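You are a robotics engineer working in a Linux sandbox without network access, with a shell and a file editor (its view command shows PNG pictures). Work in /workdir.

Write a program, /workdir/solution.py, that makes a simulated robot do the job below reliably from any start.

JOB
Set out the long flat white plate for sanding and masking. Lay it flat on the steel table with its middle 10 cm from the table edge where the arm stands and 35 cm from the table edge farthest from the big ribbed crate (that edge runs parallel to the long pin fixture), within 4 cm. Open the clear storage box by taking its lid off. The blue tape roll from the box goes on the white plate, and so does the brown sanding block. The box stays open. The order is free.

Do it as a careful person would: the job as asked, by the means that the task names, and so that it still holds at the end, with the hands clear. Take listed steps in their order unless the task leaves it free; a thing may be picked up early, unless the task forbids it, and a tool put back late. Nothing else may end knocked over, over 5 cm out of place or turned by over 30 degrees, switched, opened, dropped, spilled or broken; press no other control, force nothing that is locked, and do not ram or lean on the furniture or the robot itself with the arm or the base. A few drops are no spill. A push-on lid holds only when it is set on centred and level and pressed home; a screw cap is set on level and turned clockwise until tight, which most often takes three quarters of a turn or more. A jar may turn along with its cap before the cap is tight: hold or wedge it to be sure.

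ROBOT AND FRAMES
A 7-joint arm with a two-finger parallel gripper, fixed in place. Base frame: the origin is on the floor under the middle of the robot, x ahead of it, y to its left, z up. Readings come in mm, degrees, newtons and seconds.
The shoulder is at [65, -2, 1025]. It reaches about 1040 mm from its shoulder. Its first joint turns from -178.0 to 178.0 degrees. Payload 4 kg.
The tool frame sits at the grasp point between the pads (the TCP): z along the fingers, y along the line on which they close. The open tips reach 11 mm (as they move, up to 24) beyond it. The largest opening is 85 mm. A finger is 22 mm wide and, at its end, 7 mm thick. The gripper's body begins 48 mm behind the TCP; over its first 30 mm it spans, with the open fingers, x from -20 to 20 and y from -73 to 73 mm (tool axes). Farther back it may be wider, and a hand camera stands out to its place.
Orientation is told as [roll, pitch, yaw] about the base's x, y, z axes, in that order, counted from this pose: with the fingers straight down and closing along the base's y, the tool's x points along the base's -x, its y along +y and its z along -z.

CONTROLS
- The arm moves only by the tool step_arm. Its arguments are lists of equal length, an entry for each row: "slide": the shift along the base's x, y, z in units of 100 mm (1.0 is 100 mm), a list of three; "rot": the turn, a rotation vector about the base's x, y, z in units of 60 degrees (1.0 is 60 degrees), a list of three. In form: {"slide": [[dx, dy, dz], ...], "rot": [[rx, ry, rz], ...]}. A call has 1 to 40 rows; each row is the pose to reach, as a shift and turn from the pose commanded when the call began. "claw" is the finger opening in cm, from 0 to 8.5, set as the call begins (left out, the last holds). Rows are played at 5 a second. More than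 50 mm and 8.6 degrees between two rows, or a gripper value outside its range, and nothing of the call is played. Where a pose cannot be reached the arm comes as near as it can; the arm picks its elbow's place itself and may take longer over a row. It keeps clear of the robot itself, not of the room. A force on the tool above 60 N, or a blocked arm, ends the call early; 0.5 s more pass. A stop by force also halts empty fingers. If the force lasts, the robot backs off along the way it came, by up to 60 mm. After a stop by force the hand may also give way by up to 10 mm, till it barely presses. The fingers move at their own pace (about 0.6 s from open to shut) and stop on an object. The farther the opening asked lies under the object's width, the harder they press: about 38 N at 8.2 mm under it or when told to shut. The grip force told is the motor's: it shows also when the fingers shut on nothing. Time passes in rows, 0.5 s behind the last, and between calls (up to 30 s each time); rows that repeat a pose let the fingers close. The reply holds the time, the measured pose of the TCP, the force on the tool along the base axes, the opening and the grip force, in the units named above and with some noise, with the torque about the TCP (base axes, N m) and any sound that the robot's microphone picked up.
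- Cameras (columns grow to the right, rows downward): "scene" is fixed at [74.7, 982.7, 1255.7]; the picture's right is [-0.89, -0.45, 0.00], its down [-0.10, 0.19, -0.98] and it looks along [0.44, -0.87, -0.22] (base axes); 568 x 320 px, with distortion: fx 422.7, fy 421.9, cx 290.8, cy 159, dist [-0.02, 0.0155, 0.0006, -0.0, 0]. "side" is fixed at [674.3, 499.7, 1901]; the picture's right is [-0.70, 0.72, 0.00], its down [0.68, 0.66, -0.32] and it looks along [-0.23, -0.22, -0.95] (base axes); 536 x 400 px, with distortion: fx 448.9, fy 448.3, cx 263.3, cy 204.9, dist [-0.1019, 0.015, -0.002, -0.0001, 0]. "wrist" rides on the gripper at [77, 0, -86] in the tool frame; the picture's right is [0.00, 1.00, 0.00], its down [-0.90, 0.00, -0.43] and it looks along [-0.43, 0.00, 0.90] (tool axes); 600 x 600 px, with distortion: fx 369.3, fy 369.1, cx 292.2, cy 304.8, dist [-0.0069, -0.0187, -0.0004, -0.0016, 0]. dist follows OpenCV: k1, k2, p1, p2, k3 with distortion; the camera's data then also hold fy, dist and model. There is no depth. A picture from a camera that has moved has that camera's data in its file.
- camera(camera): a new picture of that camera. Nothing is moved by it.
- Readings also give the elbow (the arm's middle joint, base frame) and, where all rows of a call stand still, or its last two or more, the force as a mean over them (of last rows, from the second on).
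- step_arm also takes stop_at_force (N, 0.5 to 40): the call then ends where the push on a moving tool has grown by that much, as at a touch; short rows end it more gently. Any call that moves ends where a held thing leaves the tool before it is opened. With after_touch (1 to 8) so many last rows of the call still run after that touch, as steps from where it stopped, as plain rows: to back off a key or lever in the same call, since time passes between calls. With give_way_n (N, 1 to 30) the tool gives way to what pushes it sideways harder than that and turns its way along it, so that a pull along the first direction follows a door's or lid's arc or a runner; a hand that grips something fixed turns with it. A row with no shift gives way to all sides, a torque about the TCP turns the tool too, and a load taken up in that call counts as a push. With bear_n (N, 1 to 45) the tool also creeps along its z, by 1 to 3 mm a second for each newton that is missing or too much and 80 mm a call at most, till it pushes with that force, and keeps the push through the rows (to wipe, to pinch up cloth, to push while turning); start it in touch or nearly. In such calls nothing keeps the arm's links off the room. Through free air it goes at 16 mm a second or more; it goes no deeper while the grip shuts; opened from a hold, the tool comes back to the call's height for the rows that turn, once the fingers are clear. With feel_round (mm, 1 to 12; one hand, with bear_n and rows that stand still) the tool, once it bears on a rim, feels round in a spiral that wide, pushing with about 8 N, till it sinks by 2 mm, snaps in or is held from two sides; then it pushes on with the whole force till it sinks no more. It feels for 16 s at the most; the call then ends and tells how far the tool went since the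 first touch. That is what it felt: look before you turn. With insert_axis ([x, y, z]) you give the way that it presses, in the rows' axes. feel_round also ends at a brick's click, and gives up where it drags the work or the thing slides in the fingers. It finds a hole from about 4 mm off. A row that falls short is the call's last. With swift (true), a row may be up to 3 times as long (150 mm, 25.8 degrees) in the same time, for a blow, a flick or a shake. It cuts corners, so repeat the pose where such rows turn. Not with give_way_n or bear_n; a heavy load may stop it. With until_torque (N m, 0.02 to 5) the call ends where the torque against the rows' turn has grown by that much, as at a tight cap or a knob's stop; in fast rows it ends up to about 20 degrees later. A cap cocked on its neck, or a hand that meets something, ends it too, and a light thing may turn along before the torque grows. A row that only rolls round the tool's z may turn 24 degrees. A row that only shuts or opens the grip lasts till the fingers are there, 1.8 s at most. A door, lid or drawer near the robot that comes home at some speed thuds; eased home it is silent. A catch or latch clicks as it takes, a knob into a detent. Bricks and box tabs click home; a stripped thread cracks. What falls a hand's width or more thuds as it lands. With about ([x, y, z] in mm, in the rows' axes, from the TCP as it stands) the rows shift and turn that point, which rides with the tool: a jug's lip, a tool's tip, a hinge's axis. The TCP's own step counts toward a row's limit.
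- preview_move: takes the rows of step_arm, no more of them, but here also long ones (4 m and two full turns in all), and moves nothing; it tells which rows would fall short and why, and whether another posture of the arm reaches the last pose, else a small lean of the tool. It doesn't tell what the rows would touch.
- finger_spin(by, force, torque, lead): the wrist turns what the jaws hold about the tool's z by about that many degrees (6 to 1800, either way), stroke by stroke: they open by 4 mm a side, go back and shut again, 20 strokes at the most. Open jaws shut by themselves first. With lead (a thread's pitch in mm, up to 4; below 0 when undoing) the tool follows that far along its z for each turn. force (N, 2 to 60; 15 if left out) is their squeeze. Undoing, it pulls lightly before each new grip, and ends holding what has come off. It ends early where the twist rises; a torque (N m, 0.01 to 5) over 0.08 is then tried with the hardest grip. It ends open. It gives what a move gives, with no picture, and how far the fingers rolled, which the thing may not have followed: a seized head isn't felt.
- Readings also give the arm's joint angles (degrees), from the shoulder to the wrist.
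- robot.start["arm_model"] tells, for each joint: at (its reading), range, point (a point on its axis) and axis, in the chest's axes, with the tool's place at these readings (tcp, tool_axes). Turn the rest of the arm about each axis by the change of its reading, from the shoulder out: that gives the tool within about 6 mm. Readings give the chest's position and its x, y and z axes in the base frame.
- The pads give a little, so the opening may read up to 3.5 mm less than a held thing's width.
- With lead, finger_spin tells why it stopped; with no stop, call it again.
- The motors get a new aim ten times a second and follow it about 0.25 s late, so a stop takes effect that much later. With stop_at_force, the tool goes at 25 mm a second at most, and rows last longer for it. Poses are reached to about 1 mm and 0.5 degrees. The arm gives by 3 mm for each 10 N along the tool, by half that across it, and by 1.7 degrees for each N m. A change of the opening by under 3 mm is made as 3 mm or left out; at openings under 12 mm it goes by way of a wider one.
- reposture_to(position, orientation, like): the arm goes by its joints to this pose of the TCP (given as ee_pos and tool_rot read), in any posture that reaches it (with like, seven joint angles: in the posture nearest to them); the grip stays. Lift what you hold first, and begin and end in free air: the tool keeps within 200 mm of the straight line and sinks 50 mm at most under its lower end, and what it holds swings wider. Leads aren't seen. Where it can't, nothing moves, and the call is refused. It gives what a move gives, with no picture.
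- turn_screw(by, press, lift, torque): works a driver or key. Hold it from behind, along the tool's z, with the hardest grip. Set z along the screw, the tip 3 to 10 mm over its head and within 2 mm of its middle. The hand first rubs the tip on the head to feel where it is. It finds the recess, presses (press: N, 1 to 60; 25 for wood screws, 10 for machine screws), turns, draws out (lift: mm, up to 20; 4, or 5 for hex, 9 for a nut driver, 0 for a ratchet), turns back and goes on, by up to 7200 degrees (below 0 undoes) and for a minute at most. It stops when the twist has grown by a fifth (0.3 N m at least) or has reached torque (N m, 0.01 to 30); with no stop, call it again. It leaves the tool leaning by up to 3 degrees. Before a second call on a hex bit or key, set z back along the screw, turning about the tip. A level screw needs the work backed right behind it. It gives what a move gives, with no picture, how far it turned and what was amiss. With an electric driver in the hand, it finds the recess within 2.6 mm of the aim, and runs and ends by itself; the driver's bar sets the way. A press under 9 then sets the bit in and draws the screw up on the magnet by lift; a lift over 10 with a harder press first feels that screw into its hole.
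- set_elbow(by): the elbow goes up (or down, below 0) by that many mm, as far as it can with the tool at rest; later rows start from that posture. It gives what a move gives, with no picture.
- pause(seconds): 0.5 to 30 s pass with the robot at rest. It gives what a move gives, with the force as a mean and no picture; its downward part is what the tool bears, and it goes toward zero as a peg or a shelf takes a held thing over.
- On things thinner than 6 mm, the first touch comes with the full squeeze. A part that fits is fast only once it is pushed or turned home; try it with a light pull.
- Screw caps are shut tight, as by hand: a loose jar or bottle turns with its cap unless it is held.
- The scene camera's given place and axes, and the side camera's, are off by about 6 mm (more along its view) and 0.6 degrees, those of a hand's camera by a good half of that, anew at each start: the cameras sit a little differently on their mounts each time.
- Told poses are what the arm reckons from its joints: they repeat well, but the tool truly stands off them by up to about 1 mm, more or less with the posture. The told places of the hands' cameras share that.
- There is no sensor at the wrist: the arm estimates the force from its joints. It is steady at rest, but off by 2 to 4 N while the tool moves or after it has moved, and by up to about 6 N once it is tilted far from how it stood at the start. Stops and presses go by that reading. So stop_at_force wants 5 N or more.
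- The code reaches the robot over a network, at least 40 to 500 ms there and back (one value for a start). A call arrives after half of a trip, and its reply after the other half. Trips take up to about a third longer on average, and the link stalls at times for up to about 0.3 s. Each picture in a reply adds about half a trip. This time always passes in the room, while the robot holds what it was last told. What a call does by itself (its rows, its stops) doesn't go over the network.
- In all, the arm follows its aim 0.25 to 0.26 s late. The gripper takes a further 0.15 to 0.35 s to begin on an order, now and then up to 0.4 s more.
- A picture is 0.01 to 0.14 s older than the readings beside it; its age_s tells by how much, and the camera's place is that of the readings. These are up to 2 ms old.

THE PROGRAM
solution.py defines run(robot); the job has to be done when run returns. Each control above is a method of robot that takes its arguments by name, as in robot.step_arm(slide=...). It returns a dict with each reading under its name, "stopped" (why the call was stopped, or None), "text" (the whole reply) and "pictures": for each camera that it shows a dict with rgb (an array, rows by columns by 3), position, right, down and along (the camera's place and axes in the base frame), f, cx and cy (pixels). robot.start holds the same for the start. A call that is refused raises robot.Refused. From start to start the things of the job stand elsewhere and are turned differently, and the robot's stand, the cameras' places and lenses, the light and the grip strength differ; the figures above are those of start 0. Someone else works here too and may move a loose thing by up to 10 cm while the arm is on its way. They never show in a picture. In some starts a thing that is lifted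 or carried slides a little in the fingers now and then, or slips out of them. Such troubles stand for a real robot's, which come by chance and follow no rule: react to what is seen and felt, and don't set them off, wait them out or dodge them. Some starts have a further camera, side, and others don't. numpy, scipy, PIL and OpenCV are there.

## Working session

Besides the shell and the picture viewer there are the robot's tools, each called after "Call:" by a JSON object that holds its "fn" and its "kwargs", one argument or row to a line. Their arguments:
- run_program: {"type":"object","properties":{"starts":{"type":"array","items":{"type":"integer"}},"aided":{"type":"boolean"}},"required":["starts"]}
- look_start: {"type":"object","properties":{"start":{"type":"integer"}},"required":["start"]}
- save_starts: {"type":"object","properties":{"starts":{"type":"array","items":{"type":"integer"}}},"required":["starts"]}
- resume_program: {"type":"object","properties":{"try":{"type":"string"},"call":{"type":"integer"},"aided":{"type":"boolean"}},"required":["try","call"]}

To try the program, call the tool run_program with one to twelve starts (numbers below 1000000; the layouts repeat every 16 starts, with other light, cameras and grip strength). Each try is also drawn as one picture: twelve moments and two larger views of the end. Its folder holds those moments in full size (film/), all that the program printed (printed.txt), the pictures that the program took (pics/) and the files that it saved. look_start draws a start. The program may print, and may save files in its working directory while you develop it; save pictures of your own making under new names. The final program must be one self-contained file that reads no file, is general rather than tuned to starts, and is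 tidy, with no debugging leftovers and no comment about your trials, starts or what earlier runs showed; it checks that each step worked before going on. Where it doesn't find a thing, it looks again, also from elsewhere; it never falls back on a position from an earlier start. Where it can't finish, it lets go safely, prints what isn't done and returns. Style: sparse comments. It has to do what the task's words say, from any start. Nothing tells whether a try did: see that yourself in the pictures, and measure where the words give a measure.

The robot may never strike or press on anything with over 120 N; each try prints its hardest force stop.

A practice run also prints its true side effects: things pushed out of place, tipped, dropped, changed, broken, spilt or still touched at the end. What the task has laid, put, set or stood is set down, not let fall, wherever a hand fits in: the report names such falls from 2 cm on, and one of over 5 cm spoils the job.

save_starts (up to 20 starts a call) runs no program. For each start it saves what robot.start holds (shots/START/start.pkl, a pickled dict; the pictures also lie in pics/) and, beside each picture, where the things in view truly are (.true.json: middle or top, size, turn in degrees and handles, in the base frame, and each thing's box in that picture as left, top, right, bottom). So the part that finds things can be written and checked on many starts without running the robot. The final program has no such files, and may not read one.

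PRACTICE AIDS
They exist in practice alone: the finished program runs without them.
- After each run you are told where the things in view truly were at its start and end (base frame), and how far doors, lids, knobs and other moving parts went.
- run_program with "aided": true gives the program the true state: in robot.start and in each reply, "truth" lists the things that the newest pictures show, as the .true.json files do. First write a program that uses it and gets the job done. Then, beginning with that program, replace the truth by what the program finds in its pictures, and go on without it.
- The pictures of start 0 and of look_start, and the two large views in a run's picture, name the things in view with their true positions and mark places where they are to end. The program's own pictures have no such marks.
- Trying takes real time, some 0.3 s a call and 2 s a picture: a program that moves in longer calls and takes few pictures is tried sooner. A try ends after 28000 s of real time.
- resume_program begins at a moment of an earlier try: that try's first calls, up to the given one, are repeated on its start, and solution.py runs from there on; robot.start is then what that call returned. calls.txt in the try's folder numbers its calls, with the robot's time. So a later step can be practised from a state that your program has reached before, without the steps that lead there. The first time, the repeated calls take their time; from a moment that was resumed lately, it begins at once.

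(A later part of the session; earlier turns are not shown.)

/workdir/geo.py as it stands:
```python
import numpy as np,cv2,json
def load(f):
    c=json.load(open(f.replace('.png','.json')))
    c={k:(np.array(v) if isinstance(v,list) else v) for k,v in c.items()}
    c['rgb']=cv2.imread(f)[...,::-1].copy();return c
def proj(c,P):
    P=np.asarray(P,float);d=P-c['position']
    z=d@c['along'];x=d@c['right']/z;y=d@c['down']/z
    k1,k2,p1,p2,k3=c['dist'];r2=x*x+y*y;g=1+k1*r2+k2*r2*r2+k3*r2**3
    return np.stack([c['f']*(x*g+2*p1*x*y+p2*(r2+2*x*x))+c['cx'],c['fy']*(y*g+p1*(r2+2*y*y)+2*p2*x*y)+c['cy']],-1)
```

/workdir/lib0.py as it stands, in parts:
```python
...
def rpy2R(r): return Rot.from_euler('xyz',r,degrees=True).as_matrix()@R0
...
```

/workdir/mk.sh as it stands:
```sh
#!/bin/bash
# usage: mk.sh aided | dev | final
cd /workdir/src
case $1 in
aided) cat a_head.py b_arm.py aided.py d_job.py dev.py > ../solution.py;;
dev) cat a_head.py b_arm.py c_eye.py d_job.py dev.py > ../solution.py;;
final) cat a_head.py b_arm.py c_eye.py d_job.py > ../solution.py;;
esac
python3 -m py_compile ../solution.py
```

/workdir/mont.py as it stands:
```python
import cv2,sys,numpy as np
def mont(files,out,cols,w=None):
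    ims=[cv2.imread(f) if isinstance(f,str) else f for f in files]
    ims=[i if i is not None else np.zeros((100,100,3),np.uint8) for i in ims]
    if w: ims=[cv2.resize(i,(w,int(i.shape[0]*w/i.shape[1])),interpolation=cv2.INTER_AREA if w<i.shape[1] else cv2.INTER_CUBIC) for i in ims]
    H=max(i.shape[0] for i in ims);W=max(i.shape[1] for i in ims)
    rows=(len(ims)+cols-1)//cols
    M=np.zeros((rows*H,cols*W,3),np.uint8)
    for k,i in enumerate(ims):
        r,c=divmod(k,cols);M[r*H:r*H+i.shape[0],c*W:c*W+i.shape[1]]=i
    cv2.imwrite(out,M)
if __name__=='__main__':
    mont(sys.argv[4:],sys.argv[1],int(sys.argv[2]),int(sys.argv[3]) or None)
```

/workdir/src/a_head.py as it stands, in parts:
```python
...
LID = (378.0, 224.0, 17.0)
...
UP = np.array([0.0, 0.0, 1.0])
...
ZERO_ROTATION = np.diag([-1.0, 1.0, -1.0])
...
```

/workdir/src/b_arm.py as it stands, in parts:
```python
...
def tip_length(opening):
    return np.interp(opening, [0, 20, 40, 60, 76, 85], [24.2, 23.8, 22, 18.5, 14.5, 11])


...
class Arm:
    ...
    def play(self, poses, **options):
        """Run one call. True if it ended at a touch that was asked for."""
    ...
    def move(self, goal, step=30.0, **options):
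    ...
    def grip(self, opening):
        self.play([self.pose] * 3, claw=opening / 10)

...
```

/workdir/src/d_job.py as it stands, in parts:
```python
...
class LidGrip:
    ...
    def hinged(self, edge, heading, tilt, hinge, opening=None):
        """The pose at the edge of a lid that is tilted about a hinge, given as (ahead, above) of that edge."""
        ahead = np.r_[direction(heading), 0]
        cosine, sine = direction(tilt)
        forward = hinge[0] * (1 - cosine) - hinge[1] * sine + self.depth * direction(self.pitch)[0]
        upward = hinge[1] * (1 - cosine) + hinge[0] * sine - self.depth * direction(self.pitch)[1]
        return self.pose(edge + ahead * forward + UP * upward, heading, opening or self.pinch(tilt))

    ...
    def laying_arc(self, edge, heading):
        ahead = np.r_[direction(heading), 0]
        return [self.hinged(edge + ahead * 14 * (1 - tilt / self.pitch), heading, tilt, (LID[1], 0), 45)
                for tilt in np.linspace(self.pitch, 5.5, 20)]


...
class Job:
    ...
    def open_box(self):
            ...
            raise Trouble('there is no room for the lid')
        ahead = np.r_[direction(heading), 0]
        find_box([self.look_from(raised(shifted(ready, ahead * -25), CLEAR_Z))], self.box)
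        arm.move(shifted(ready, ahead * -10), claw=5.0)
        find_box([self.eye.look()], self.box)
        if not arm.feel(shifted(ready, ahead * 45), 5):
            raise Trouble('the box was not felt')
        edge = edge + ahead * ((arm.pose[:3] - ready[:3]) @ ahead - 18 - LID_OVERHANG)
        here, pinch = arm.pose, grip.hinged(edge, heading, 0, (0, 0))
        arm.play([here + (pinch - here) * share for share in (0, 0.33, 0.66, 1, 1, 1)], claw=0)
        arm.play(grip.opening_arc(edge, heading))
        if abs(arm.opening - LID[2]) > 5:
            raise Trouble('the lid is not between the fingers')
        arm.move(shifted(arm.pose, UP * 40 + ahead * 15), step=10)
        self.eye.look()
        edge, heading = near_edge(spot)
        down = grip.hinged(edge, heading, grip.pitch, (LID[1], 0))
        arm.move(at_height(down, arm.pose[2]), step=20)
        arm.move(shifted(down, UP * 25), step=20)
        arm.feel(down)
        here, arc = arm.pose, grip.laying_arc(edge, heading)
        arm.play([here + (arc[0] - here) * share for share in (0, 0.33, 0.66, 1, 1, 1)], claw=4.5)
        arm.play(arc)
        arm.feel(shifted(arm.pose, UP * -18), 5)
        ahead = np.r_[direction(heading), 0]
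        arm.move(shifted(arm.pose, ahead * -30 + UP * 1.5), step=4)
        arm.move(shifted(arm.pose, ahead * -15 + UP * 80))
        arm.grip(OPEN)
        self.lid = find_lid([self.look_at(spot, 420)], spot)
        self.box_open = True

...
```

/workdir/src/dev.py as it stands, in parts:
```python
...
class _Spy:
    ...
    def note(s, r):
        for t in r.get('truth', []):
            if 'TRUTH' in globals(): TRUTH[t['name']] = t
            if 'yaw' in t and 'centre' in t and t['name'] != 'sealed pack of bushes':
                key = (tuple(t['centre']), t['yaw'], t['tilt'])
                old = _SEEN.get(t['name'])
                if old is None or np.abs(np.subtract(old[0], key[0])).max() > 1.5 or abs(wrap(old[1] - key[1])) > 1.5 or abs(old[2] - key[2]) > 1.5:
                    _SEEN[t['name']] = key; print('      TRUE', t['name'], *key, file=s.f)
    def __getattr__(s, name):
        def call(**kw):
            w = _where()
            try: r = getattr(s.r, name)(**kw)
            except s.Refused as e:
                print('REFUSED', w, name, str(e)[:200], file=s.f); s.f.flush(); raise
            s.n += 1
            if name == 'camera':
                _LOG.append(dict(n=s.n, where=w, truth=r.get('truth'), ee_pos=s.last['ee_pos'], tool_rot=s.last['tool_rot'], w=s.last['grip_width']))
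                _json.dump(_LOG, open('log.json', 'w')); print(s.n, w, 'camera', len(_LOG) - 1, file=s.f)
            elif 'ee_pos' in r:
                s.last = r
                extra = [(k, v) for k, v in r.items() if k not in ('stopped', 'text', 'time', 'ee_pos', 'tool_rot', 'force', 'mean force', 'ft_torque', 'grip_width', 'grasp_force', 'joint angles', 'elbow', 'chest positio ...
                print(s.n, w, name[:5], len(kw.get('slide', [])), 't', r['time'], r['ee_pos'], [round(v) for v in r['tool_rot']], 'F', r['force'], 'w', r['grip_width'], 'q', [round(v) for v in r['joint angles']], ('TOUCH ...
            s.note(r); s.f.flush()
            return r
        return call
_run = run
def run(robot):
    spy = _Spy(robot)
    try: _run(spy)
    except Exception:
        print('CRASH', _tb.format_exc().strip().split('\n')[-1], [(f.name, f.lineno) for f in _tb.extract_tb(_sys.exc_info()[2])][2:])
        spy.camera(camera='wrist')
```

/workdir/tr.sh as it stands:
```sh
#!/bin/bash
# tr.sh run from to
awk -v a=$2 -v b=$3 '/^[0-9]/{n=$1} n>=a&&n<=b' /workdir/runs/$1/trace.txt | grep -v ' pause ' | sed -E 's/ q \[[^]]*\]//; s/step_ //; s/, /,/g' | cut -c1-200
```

```bash
cd /workdir/src && python3 - <<'E'
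s=open('d_job.py').read()
s=s.replace('''        here, pinch = arm.pose, grip.hinged(edge, heading, 0, (0, 0))
        arm.play([here + (pinch - here) * share for share in (0, 0.33, 0.66, 1, 1, 1)], claw=0)
''','''        arm.move(grip.hinged(edge, heading, 0, (0, 0)), step=4)
        arm.grip(0)
''')
s=s.replace('''        here, arc = arm.pose, grip.laying_arc(edge, heading)
        arm.play([here + (arc[0] - here) * share for share in (0, 0.33, 0.66, 1, 1, 1)], claw=4.5)
        arm.play(arc)
''','''        arm.grip(45)
        arm.play(grip.laying_arc(edge, heading))
''')
s=s.replace('''        return [self.hinged(edge + ahead * 14 * (1 - tilt / self.pitch), heading, tilt, (LID[1], 0), 45)
                for tilt in np.linspace(self.pitch, 5.5, 20)]''','''        return [self.hinged(edge + ahead * 20 * (1 - tilt / self.pitch), heading, tilt, (LID[1], 0), 45)
                for tilt in np.linspace(self.pitch - 4.5, 5.5, 14)]''')
open('d_job.py','w').write(s)
s=open('dev.py').read()
s=s.replace("            s.note(r); s.f.flush()","""            s.note(r)
            for t in r.get('truth', []):
                if t['name'] == 'storage box lid' and 'tool_rot' in r and abs(r['tool_rot'][0]) > 38 and name != 'camera':
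                    R = Rotation.from_euler('xyz', r['tool_rot'], degrees=True).as_matrix() @ ZERO_ROTATION; o = r['grip_width']; tl = np.radians(t['tilt'])
                    u = R[:, 2] * [1, 1, 0]; u /= np.linalg.norm(u)
                    e = np.array(t['centre']) + UP * .3 - 112 * (u * np.cos(tl) - UP * np.sin(tl)) - 8.5 * (u * np.sin(tl) + UP * np.cos(tl))
                    tip = r['ee_pos'] + R[:, 2] * tip_length(o) - R[:, 1] * o / 2
                    print('      overlap %.1f gap %.1f' % ((tip - e) @ R[:, 2], (e - tip) @ R[:, 1]), file=s.f)
            s.f.flush()""")
open('dev.py','w').write(s)
E
cd ..; ./mk.sh aided
```

```text
(no output)
```

Call:
{"fn": "run_program", "kwargs": {
  "starts": [5,2,9,10,11,12],
  "aided": true
}}

```text
start 5: the program ran to its end; ended at 223 s after 117 calls; force stops 0; side effects: none; picture: runs/013_start5/film.png
truly, at the start (base frame, mm): flat white plate middle [638.0, 130.0, 1038.0], turned 180.0 degrees; bare table strip top [420.0, 295.0, 900.0], turned 180.0 degrees; clear storage box middle [660.0, 135.0, 963.0], turned -174.0 degrees; tape roll middle [669.0, 243.0, 990.0], turned 180.0 degrees; sanding block middle [378.0, 150.0, 933.0], turned 180.0 degrees; steel parts dish middle [378.0, 150.0, 921.0], turned 180.0 degrees; storage box lid middle [660.0, 135.0, 1026.0], turned -174.0 degrees; sealed pack of bushes middle [660.0, 135.0, 947.0], turned -174.0 degrees; label roll middle [694.0, 54.0, 960.0], turned -174.0 degrees; sealed pack of bushes middle [649.0, 242.0, 941.0], turned -174.0 degrees
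truly, at the end (base frame, mm): flat white plate middle [390.0, 550.0, 903.0], turned -90.0 degrees; bare table strip top [420.0, 295.0, 900.0], turned 180.0 degrees; clear storage box middle [661.0, 135.0, 963.0], turned -174.0 degrees; tape roll middle [391.0, 620.0, 918.0], turned 176.0 degrees; sanding block middle [391.0, 489.0, 921.0], turned -90.0 degrees; storage box lid middle [692.0, 582.0, 908.0], turned -170.0 degrees; steel parts dish middle [378.0, 150.0, 921.0], turned 180.0 degrees; sealed pack of bushes middle [649.0, 242.0, 941.0], turned -174.0 degrees

start 2: the program ran to its end; ended at 216 s after 116 calls; force stops 0; side effects: none; picture: runs/013_start2/film.png
truly, at the start (base frame, mm): flat white plate middle [620.0, 282.0, 1038.0], turned 180.0 degrees; bare table strip top [370.0, 295.0, 900.0], turned 180.0 degrees; clear storage box middle [642.0, 287.0, 963.0], turned -174.0 degrees; tape roll middle [651.0, 395.0, 990.0], turned 180.0 degrees; sanding block middle [360.0, 302.0, 933.0], turned 180.0 degrees; steel parts dish middle [360.0, 302.0, 921.0], turned 180.0 degrees; storage box lid middle [642.0, 287.0, 1026.0], turned -174.0 degrees; label roll middle [676.0, 206.0, 960.0], turned -174.0 degrees; sealed pack of bushes middle [642.0, 287.0, 947.0], turned -174.0 degrees
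truly, at the end (base frame, mm): flat white plate middle [332.0, 563.0, 903.0], turned -55.0 degrees; bare table strip top [370.0, 295.0, 900.0], turned 180.0 degrees; clear storage box middle [643.0, 287.0, 963.0], turned -174.0 degrees; tape roll middle [292.0, 620.0, 918.0], turned -177.0 degrees; sanding block middle [366.0, 513.0, 921.0], turned -55.0 degrees; steel parts dish middle [360.0, 302.0, 921.0], turned 180.0 degrees; storage box lid middle [540.0, 706.0, 908.0], turned -160.0 degrees; sealed pack of bushes middle [631.0, 394.0, 941.0], turned -174.0 degrees; sealed pack of bushes middle [643.0, 287.0, 947.0], turned -174.0 degrees

start 9: the program ran to its end; ended at 89 s after 54 calls; force stops 0; side effects: none; picture: runs/013_start9/film.png
truly, at the start (base frame, mm): flat white plate middle [620.0, 255.0, 1038.0], turned 180.0 degrees; bare table strip top [370.0, 345.0, 900.0], turned 180.0 degrees; clear storage box middle [642.0, 260.0, 963.0], turned -174.0 degrees; tape roll middle [651.0, 368.0, 990.0], turned 180.0 degrees; sanding block middle [360.0, 275.0, 933.0], turned 180.0 degrees; steel parts dish middle [360.0, 275.0, 921.0], turned 180.0 degrees; storage box lid middle [642.0, 260.0, 1026.0], turned -174.0 degrees; label roll middle [676.0, 179.0, 960.0], turned -174.0 degrees; sealed pack of bushes middle [642.0, 260.0, 947.0], turned -174.0 degrees
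truly, at the end (base frame, mm): flat white plate middle [340.0, 601.0, 903.0], turned -90.0 degrees; bare table strip top [370.0, 345.0, 900.0], turned 180.0 degrees; clear storage box middle [643.0, 260.0, 963.0], turned -174.0 degrees; tape roll middle [651.0, 368.0, 990.0], turned -180.0 degrees; sanding block middle [360.0, 275.0, 933.0], turned 180.0 degrees; storage box lid middle [694.0, 266.0, 1026.0], turned -175.0 degrees; sealed pack of bushes middle [643.0, 260.0, 947.0], turned -174.0 degrees; label roll middle [676.0, 179.0, 961.0], turned -174.0 degrees; sealed pack of bushes middle [631.0, 367.0, 941.0], turned -174.0 degrees; steel parts dish middle [360.0, 275.0, 921.0], turned 180.0 degrees
CRASH <run_path>.Trouble: stopped in row 5: the held thing left the tool; the commanded pose is now the measured one [('run', 539), ('open_box', 474), ('move', 208), ('play', 194)]

start 10: the program ran to its end; ended at 225 s after 117 calls; force stops 0; side effects: none; picture: runs/013_start10/film.png
truly, at the start (base frame, mm): flat white plate middle [738.0, 130.0, 1038.0], turned 180.0 degrees; bare table strip top [420.0, 295.0, 900.0], turned 180.0 degrees; clear storage box middle [760.0, 135.0, 963.0], turned -174.0 degrees; tape roll middle [769.0, 243.0, 990.0], turned 180.0 degrees; sanding block middle [478.0, 150.0, 933.0], turned 180.0 degrees; steel parts dish middle [478.0, 150.0, 921.0], turned 180.0 degrees; storage box lid middle [760.0, 135.0, 1026.0], turned -174.0 degrees
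truly, at the end (base frame, mm): flat white plate middle [390.0, 550.0, 903.0], turned -90.0 degrees; bare table strip top [420.0, 295.0, 900.0], turned 180.0 degrees; clear storage box middle [761.0, 135.0, 963.0], turned -174.0 degrees; tape roll middle [390.0, 621.0, 918.0], turned -154.0 degrees; sanding block middle [391.0, 491.0, 921.0], turned -90.0 degrees; storage box lid middle [689.0, 574.0, 908.0], turned -170.0 degrees; steel parts dish middle [478.0, 150.0, 921.0], turned 180.0 degrees

start 11: the program ran to its end; ended at 205 s after 108 calls; force stops 0; side effects: none; picture: runs/013_start11/film.png
truly, at the start (base frame, mm): flat white plate middle [671.0, 80.0, 1038.0], turned 180.0 degrees; bare table strip top [370.0, 245.0, 900.0], turned 180.0 degrees; clear storage box middle [693.0, 85.0, 963.0], turned -174.0 degrees; tape roll middle [702.0, 193.0, 990.0], turned 180.0 degrees; sanding block middle [411.0, 100.0, 933.0], turned 180.0 degrees; steel parts dish middle [411.0, 100.0, 921.0], turned 180.0 degrees; storage box lid middle [693.0, 85.0, 1026.0], turned -174.0 degrees
truly, at the end (base frame, mm): flat white plate middle [340.0, 500.0, 903.0], turned -90.0 degrees; bare table strip top [370.0, 245.0, 900.0], turned 180.0 degrees; clear storage box middle [694.0, 85.0, 963.0], turned -174.0 degrees; tape roll middle [340.0, 571.0, 918.0], turned 178.0 degrees; sanding block middle [358.0, 354.0, 921.0], turned -114.0 degrees; steel parts dish middle [411.0, 100.0, 921.0], turned -180.0 degrees; storage box lid middle [671.0, 530.0, 908.0], turned 180.0 degrees; sealed pack of bushes middle [682.0, 192.0, 941.0], turned -174.0 degrees
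CRASH <run_path>.Trouble: stopped in row 16: the held thing left the tool; the commanded pose is now the measured one [('run', 542), ('put_on_plate', 528), ('move', 208), ('play', 194)]

start 12: the program ran to its end; ended at 96 s after 58 calls; force stops 0; side effects: none; picture: runs/013_start12/film.png
truly, at the start (base frame, mm): flat white plate middle [620.0, 215.0, 1038.0], turned -180.0 degrees; bare table strip top [370.0, 345.0, 900.0], turned 180.0 degrees; clear storage box middle [642.0, 220.0, 963.0], turned -174.0 degrees; tape roll middle [651.0, 329.0, 990.0], turned -180.0 degrees; sanding block middle [360.0, 235.0, 933.0], turned -180.0 degrees; steel parts dish middle [360.0, 235.0, 921.0], turned -180.0 degrees; storage box lid middle [642.0, 220.0, 1026.0], turned -174.0 degrees; sealed pack of bushes middle [630.0, 327.0, 941.0], turned -174.0 degrees; sealed pack of bushes middle [642.0, 220.0, 947.0], turned -174.0 degrees
truly, at the end (base frame, mm): flat white plate middle [340.0, 600.0, 903.0], turned -90.0 degrees; bare table strip top [370.0, 345.0, 900.0], turned 180.0 degrees; clear storage box middle [644.0, 220.0, 963.0], turned -174.0 degrees; tape roll middle [652.0, 329.0, 990.0], turned -180.0 degrees; sanding block middle [360.0, 235.0, 933.0], turned -180.0 degrees; storage box lid middle [521.0, 673.0, 912.0], turned -147.0 degrees; sealed pack of bushes middle [632.0, 327.0, 941.0], turned -174.0 degrees
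CRASH <run_path>.Trouble: stopped in row 7: the held thing left the tool; the commanded pose is now the measured one [('run', 539), ('open_box', 479), ('move', 208), ('play', 194)]
```

```bash
cd /workdir; ./tr.sh 013_start5 50 64; echo; ./tr.sh 013_start9 49 56; echo; ./tr.sh 013_start12 52 60; echo;  ./tr.sh 013_start11 105 110; grep -h overlap runs/013_start{2,10,11}/trace.txt | tr '\n' ' ' | tr -s ' '
```

```text
50 open_box:466 15 t 90.4 [558.7,124.0,1037.3] [54,0,-84] F [-2.3,-4.0,1.4] w 50.4 TOUCH 
      overlap 16.7 gap 3.5
51 open_box:469 3 t 91.8 [549.8,123.7,1036.6] [54,0,-84] F [0.0,-2.2,0.6] w 50.4  
      overlap 10.2 gap 9.2
52 open_box:470 3 t 93.6 [549.1,123.5,1035.9] [54,0,-84] F [-2.6,-4.3,0.9] w 28.9  
      overlap 12.9 gap -0.6
53 open_box:471 30 t 100.4 [589.2,127.3,1159.2] [54,0,-84] F [-1.6,-3.9,-2.0] w 16.7  [('heard','pop')]
      TRUE storage box lid (684.0,137.0,1087.0) -174.0 37
      overlap 16.6 gap -0.3
54 open_box:474 7 t 102.6 [603.2,129.0,1199.5] [54,0,-84] F [-0.5,-3.0,0.2] w 16.7  
      TRUE storage box lid (697.0,138.0,1125.0) -174.0 38
      overlap 16.2 gap -0.8
      overlap 16.5 gap -0.2
56 open_box:475 camera 12
57 open_box:478 24 t 110.0 [597.8,567.5,1199.7] [54,0,-80] F [0.1,-3.3,-0.6] w 16.7  
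      TRUE storage box lid (692.0,583.0,1126.0) -170.0 38
      overlap 15.7 gap 0.5
58 open_box:479 9 t 112.8 [597.8,567.2,1069.9] [54,0,-80] F [-1.3,-5.1,-1.6] w 16.7  
      TRUE storage box lid (692.0,583.0,996.0) -170.0 38
      overlap 15.5 gap 0.4
59 open_box:480 7 t 115.0 [598.1,567.4,1047.8] [55,0,-80] F [0.6,-5.4,3.4] w 16.7  
      TRUE storage box lid (693.0,583.0,975.0) -170.0 37
      overlap 15.7 gap -0.4
60 open_box:481 3 t 117.4 [598.1,567.4,1045.4] [54,0,-80] F [-0.6,-4.4,-1.1] w 44.8  
      TRUE storage box lid (689.0,583.0,968.0) -170.0 33
      overlap 12.6 gap -0.1
61 open_box:482 14 t 121.0 [583.5,564.3,944.2] [54,0,-80] F [-1.0,-3.7,1.2] w 44.8  
      TRUE storage box lid (691.0,582.0,918.0) -170.0 5
      overlap 9.4 gap 0.5
62 open_box:483 5 t 122.8 [583.7,564.1,937.0] [54,0,-80] F [-0.7,-4.6,2.0] w 44.8 TOUCH 
      TRUE storage box lid (692.0,582.0,914.0) -170.0 3
      overlap 8.3 gap 0.4
63 open_box:485 10 t 125.6 [554.9,559.1,937.6] [54,0,-80] F [-1.1,-5.6,0.5] w 44.8  
      TRUE storage box lid (692.0,582.0,908.0) -170.0 0
      overlap -22.9 gap 7.7
64 open_box:486 3 t 127.0 [539.8,556.0,1018.0] [54,0,-80] F [0.1,-2.9,0.6] w 44.8  
      overlap -82.9 gap -47.9

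49 open_box:466 15 t 78.2 [540.0,249.9,1037.8] [54,0,-84] F [-3.9,1.2,1.4] w 50.4 TOUCH 
      overlap 16.2 gap 3.4
50 open_box:469 3 t 79.4 [531.3,247.6,1036.4] [54,0,-84] F [-1.1,2.8,1.2] w 50.4  
      overlap 9.8 gap 9.8
51 open_box:470 3 t 81.2 [530.4,247.6,1035.8] [54,0,-84] F [-4.0,1.2,0.6] w 28.5  
      overlap 12.4 gap -0.2
52 open_box:471 30 t 87.8 [570.2,252.7,1159.3] [54,0,-84] F [-1.6,2.0,-0.5] w 16.8  [('heard','pop')]
      TRUE storage box lid (667.0,263.0,1086.0) -174.0 37
      overlap 14.3 gap 0.1
53 open_box:474 7 t 89.1 [579.1,253.3,1185.7] [54,0,-84] F [-2.7,2.0,0.0] w 0.0 stopped in row 5: the held thing left the tool; the commanded pose is now the measured one 
      TRUE storage box lid (694.0,266.0,1026.0) -175.0 0
      overlap -78.3 gap -133.0
54 run:602 camera 12

52 open_box:471 30 t 85.3 [570.5,213.0,1158.5] [54,0,-84] F [-1.9,0.2,-1.2] w 16.8  [('heard','pop')]
      TRUE clear storage box (644.0,220.0,963.0) -174.0 0
      TRUE storage box lid (665.0,223.0,1087.0) -174.0 37
      TRUE label roll (678.0,139.0,961.0) -174.0 90
      overlap 17.2 gap 0.1
53 open_box:474 7 t 87.3 [585.9,215.1,1199.2] [54,0,-84] F [-1.6,-0.4,-2.8] w 16.8  
      TRUE storage box lid (679.0,225.0,1126.0) -174.0 38
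      overlap 17.5 gap -0.1
      overlap 17.5 gap 0.2
55 open_box:475 camera 12
56 open_box:478 24 t 93.9 [520.6,644.4,1198.2] [54,0,-70] F [-1.4,-2.4,-0.7] w 16.8  
      TRUE storage box lid (607.0,676.0,1122.0) -160.0 40
      overlap 17.2 gap 0.4
57 open_box:479 9 t 95.5 [521.5,644.9,1106.8] [54,0,-70] F [2.2,-0.3,0.5] w 0.0 stopped in row 7: the held thing left the tool; the commanded pose is now the measured one 
      TRUE storage box lid (521.0,673.0,912.0) -147.0 1
      overlap -11.8 gap -222.9
58 run:602 camera 13

105 put_on_plate:526 camera 21
106 put_on_plate:527 7 t 200.1 [411.3,100.7,1011.4] [0,0,-180] F [1.3,0.4,-2.6] w 62.0  
      TRUE sanding block (411.0,101.0,1003.0) -180.0 1
107 put_on_plate:528 19 t 204.1 [350.3,389.7,1011.9] [0,0,-103] F [1.4,-0.4,0.5] w 10.8 stopped in row 16: the held thing left the tool; the commanded pose is now the measured on [('heard','thud')]
      TRUE sanding block (358.0,354.0,921.0) -114.0 0
108 run:602 camera 22
 overlap -73.5 gap 2.0 overlap -73.4 gap 2.0 overlap -15.3 gap 26.5 overlap -15.8 gap 26.2 overlap 16.4 gap 3.2 overlap 10.4 gap 9.0 overlap 12.9 gap -0.3 overlap 15.2 gap -0.1 overlap 15.7 gap -0.3 overlap 15.5 gap -0.3 overlap 16.1 gap -0.4 overlap 15.5 gap -0.3 overlap 15.6 gap -0.1 overlap 13.0 gap -0.4 overlap 11.3 gap 0.0 overlap 10.1 gap -0.6 overlap -21.9 gap 6.9 overlap -81.1 gap -49.3 overlap -90.6 gap -29.3 overlap -140.1 gap -95.8 overlap -81.9 gap -3.0 overlap -73.5 gap 1.4 overlap -73.4 gap 1.4 overlap -14.8 gap 26.5 overlap -15.1 gap 26.2 overlap 16.0 gap 3.1 overlap 10.2 gap 9.5 overlap 12.9 gap -0.2 overlap 15.7 gap -0.3 overlap 15.8 gap 0.4 overlap 15.8 gap 0.3 overlap 15.9 gap -0.3 overlap 16.3 gap 0.5 overlap 15.7 gap -0.6 overlap 13.3 gap -0.7 overlap 10.6 gap -0.5 overlap 9.3 gap -0.2 overlap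 -21.9 gap 5.4 overlap -81.2 gap -49.5 overlap -91.4 gap -29.8 overlap -139.7 gap -94.8 overlap -80.8 gap -5.2 overlap -73.0 gap 2.6 overlap -73.1 gap 2.7 overlap -15.7 gap 26.9 overlap -16.0 gap 26.7 overlap 15.8 gap 3.7 overlap 10.2 gap 10.1 overlap 12.6 gap 0.3 overlap 15.9 gap 1.9 overlap 16.1 gap 0.9 overlap 16.7 gap 0.4 overlap 16.1 gap 0.4 overlap 16.0 gap 0.6 overlap 15.0 gap 0.6 overlap 12.9 gap 0.2 overlap 10.0 gap 0.8 overlap 9.1 gap 1.1 overlap -21.9 gap 7.5 overlap -82.0 gap -48.1 overlap -91.7 gap -28.4 overlap -140.9 gap -94.3 
```

```bash
cd /workdir; cat > ds.py <<'E'
import json,glob,numpy as np,cv2
from geo import load
def views(run):
    log=json.load(open(f'/workdir/runs/{run}/log.json'))
    fs=sorted(glob.glob(f'/workdir/runs/{run}/pics/*_wrist.png'))[1:]
    for l,f in zip(log,fs):
        l['file']=f;l['T']={t['name']:t for t in l['truth'] or []}
    return log
E
python3 - <<'E'
from ds import *
from mont import mont
fs=[]
for r in ['013_start2','013_start10','011_start6']:
    v=views(r);fs+=[v[i]['file'] for i in (0,1,2,3)]
mont(fs,'v/a.png',4,480)
print([(i,l['where']) for i,l in enumerate(v)])
E
```

```text
[(0, 'survey:344'), (1, 'survey:344'), (2, 'survey:344'), (3, 'survey:344'), (4, 'lay_plate:425'), (5, 'lay_plate:428'), (6, 'lay_plate:442'), (7, 'lay_plate:446'), (8, 'lay_plate:451'), (9, 'open_box:455'), (10, 'open_box:463'), (11, 'open_box:465'), (12, 'open_box:475'), (13, 'open_box:489'), (14, 'run:541'), (15, 'put_on_plate:512'), (16, 'put_on_plate:515'), (17, 'put_on_plate:527'), (18, 'put_on_plate:531'), (19, 'put_on_plate:512'), (20, 'put_on_plate:515'), (21, 'put_on_plate:527'), (22, 'put_on_plate:531'), (23, 'run:544')]
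```

View /workdir/v/a.png

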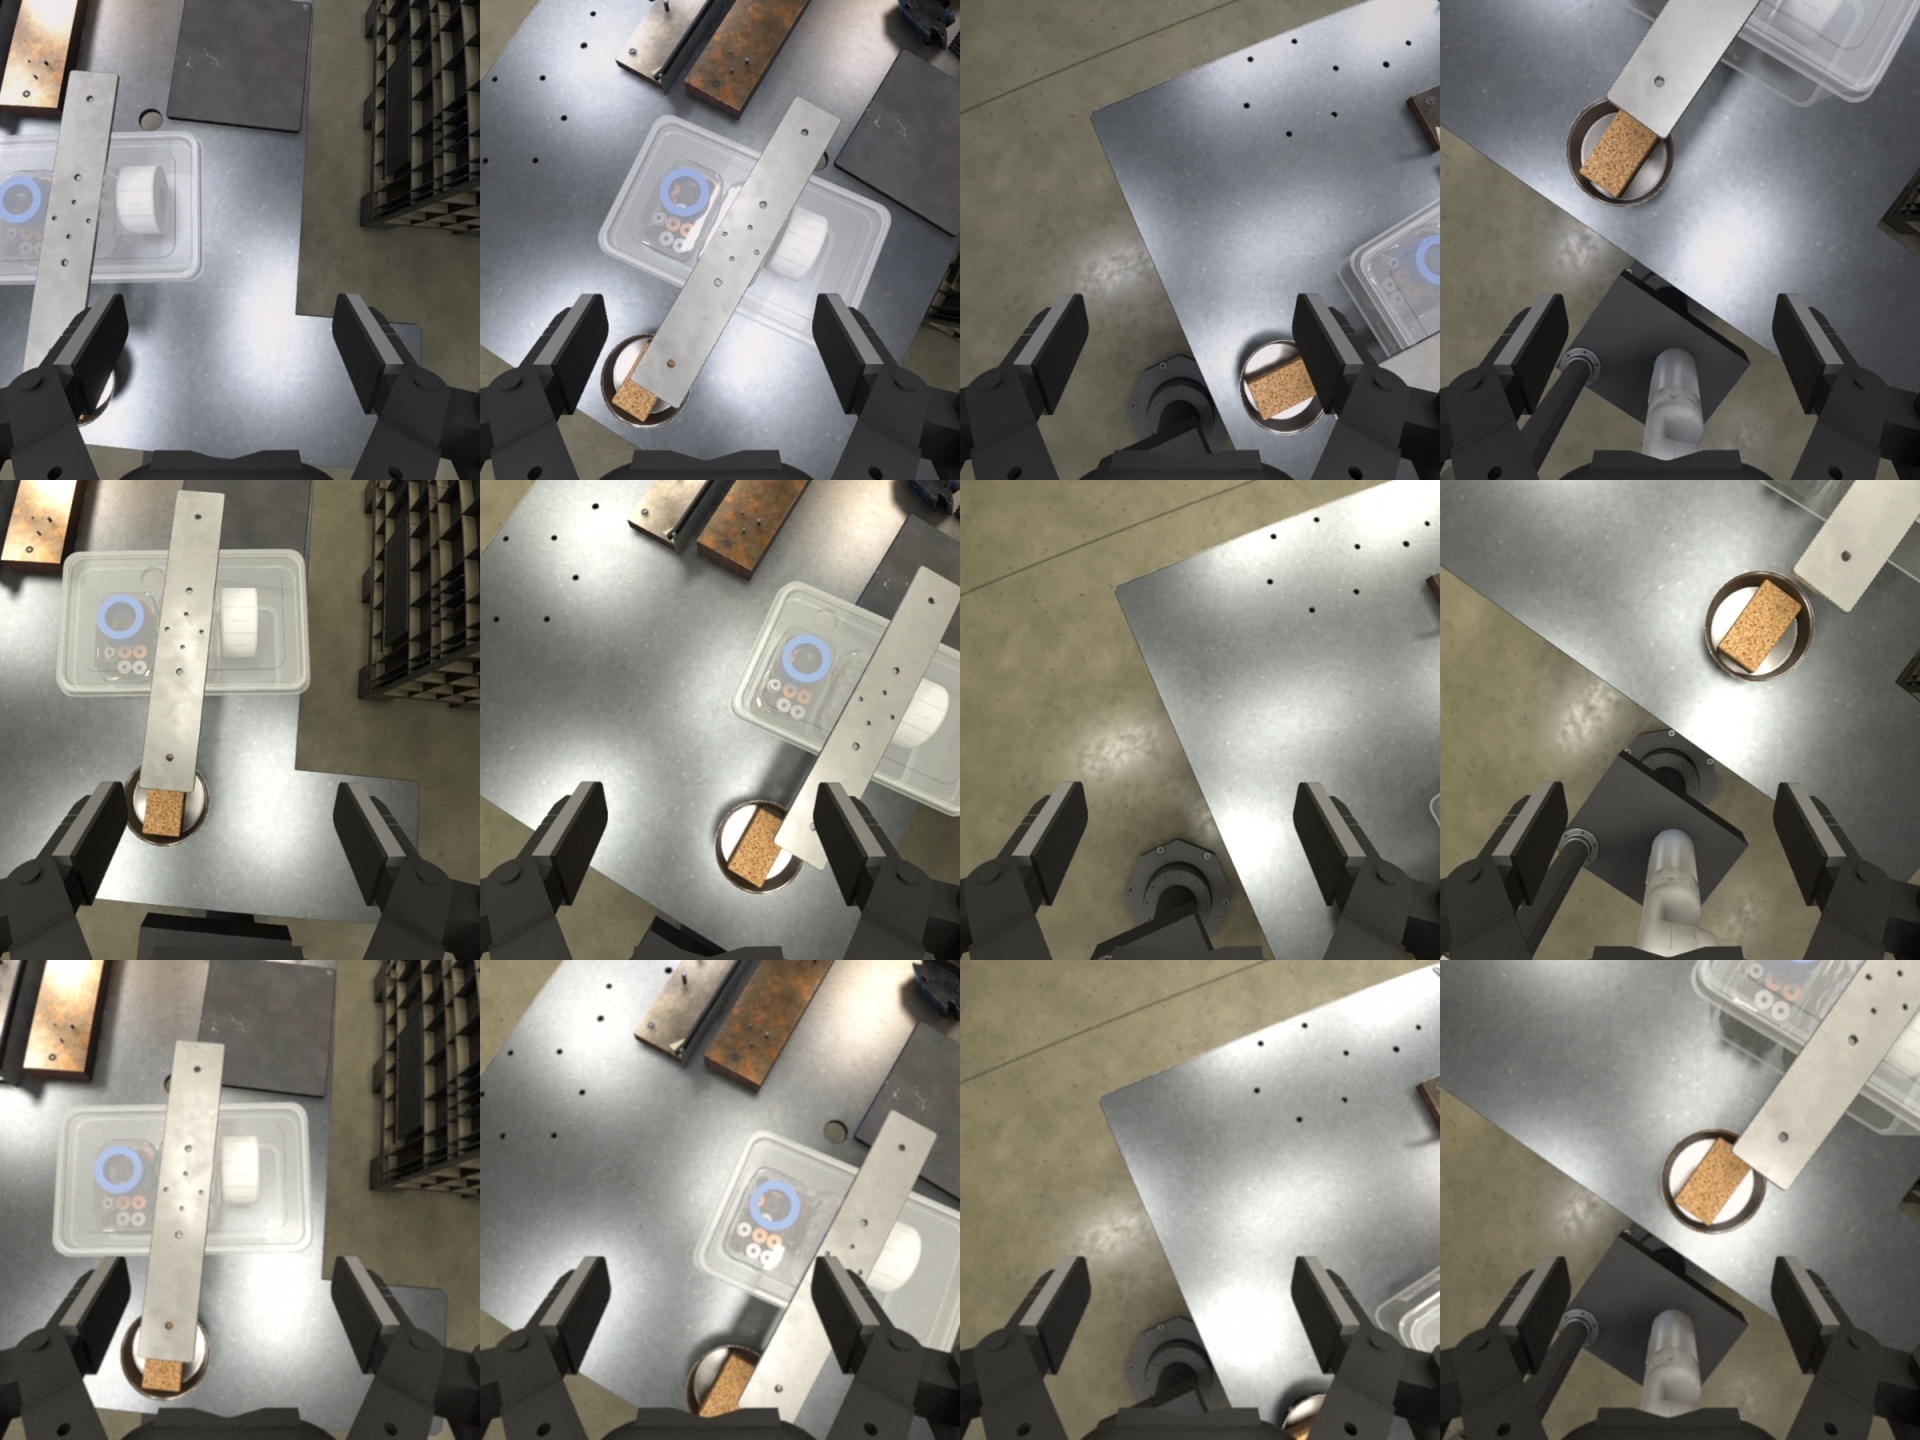

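```bash
cd /workdir; python3 - <<'E'
from ds import *
from geo import proj
from mont import mont
from lib0 import rpy2R
ims=[]
for r in ['013_start2','013_start10','011_start6','011_start1']:
    v=views(r)[:4];cs=[load(l['file']) for l in v]
    m=np.median([c['rgb'] for c in cs],0).astype(np.uint8)[...,::-1]
    R=rpy2R(v[0]['tool_rot']);p=np.array(v[0]['ee_pos']);c=cs[0]
    if r=='013_start2':print((c['position']-p)@R,c['along']@R,c['right']@R,c['down']@R,c['f'],c['fy'],c['cx'],c['cy'],c['dist'])
    for sg,x0 in ((-1,20),(1,380)):
        im=cv2.resize((255*(m[340:540,x0:x0+200]/255.)**.6).astype(np.uint8),None,fx=3,fy=3,interpolation=cv2.INTER_CUBIC)
        for P in [(11,42.5,11),(11,49.5,11),(11,42.5,-26.5),(11,49.5,-26.5),(-11,42.5,11),(-11,42.5,-26.5)]:
            u=proj(c,p+R@(np.array(P)*[1,sg,1]))
            cv2.circle(im,tuple(int(a) for a in ((u-[x0,340]+.5)*3)),2,(0,0,255),-1)
        ims.append(im)
mont(ims,'v/a.png',4,480)
E
```

```text
[ 76.3278693   -0.60277387 -85.74697097] [-0.42761078 -0.00177723  0.90397632] [-5.76791542e-04  1.00001455e+00  1.81373277e-03] [-9.03972194e-01  2.18957623e-04 -4.27650832e-01] 369.3 369.1 292.2 304.8 [-0.0069 -0.0187 -0.0004 -0.0016  0.    ]
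```

View /workdir/v/a.png

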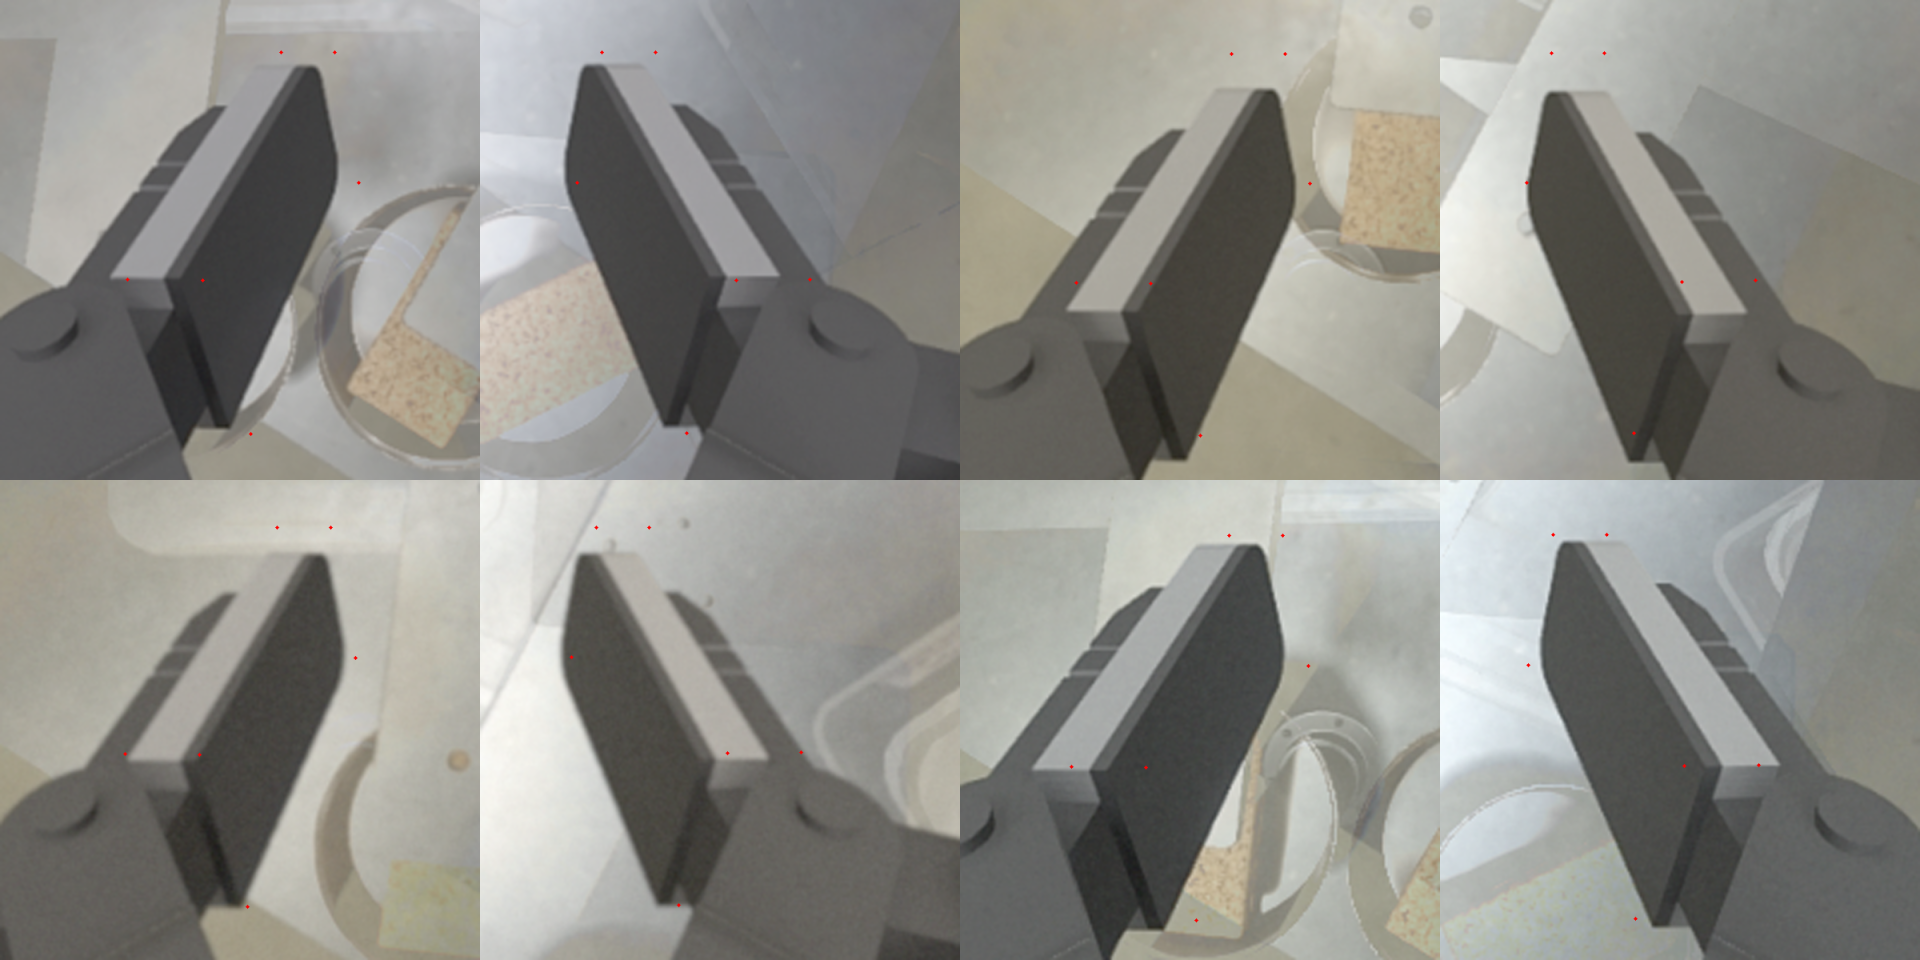

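```bash
cd /workdir; python3 - <<'E'
from ds import *
from mont import mont
fs=[]
for r in ['013_start2','011_start6']:
    v=views(r);fs+=[v[i]['file'] for i in (9,10,11,12,13,14)]
fs+=[views('013_start9')[-1]['file'],views('013_start12')[-1]['file'],v[15]['file'],v[16]['file']]
mont(fs,'v/a.png',4,480)
E
```

```text
(no output)
```

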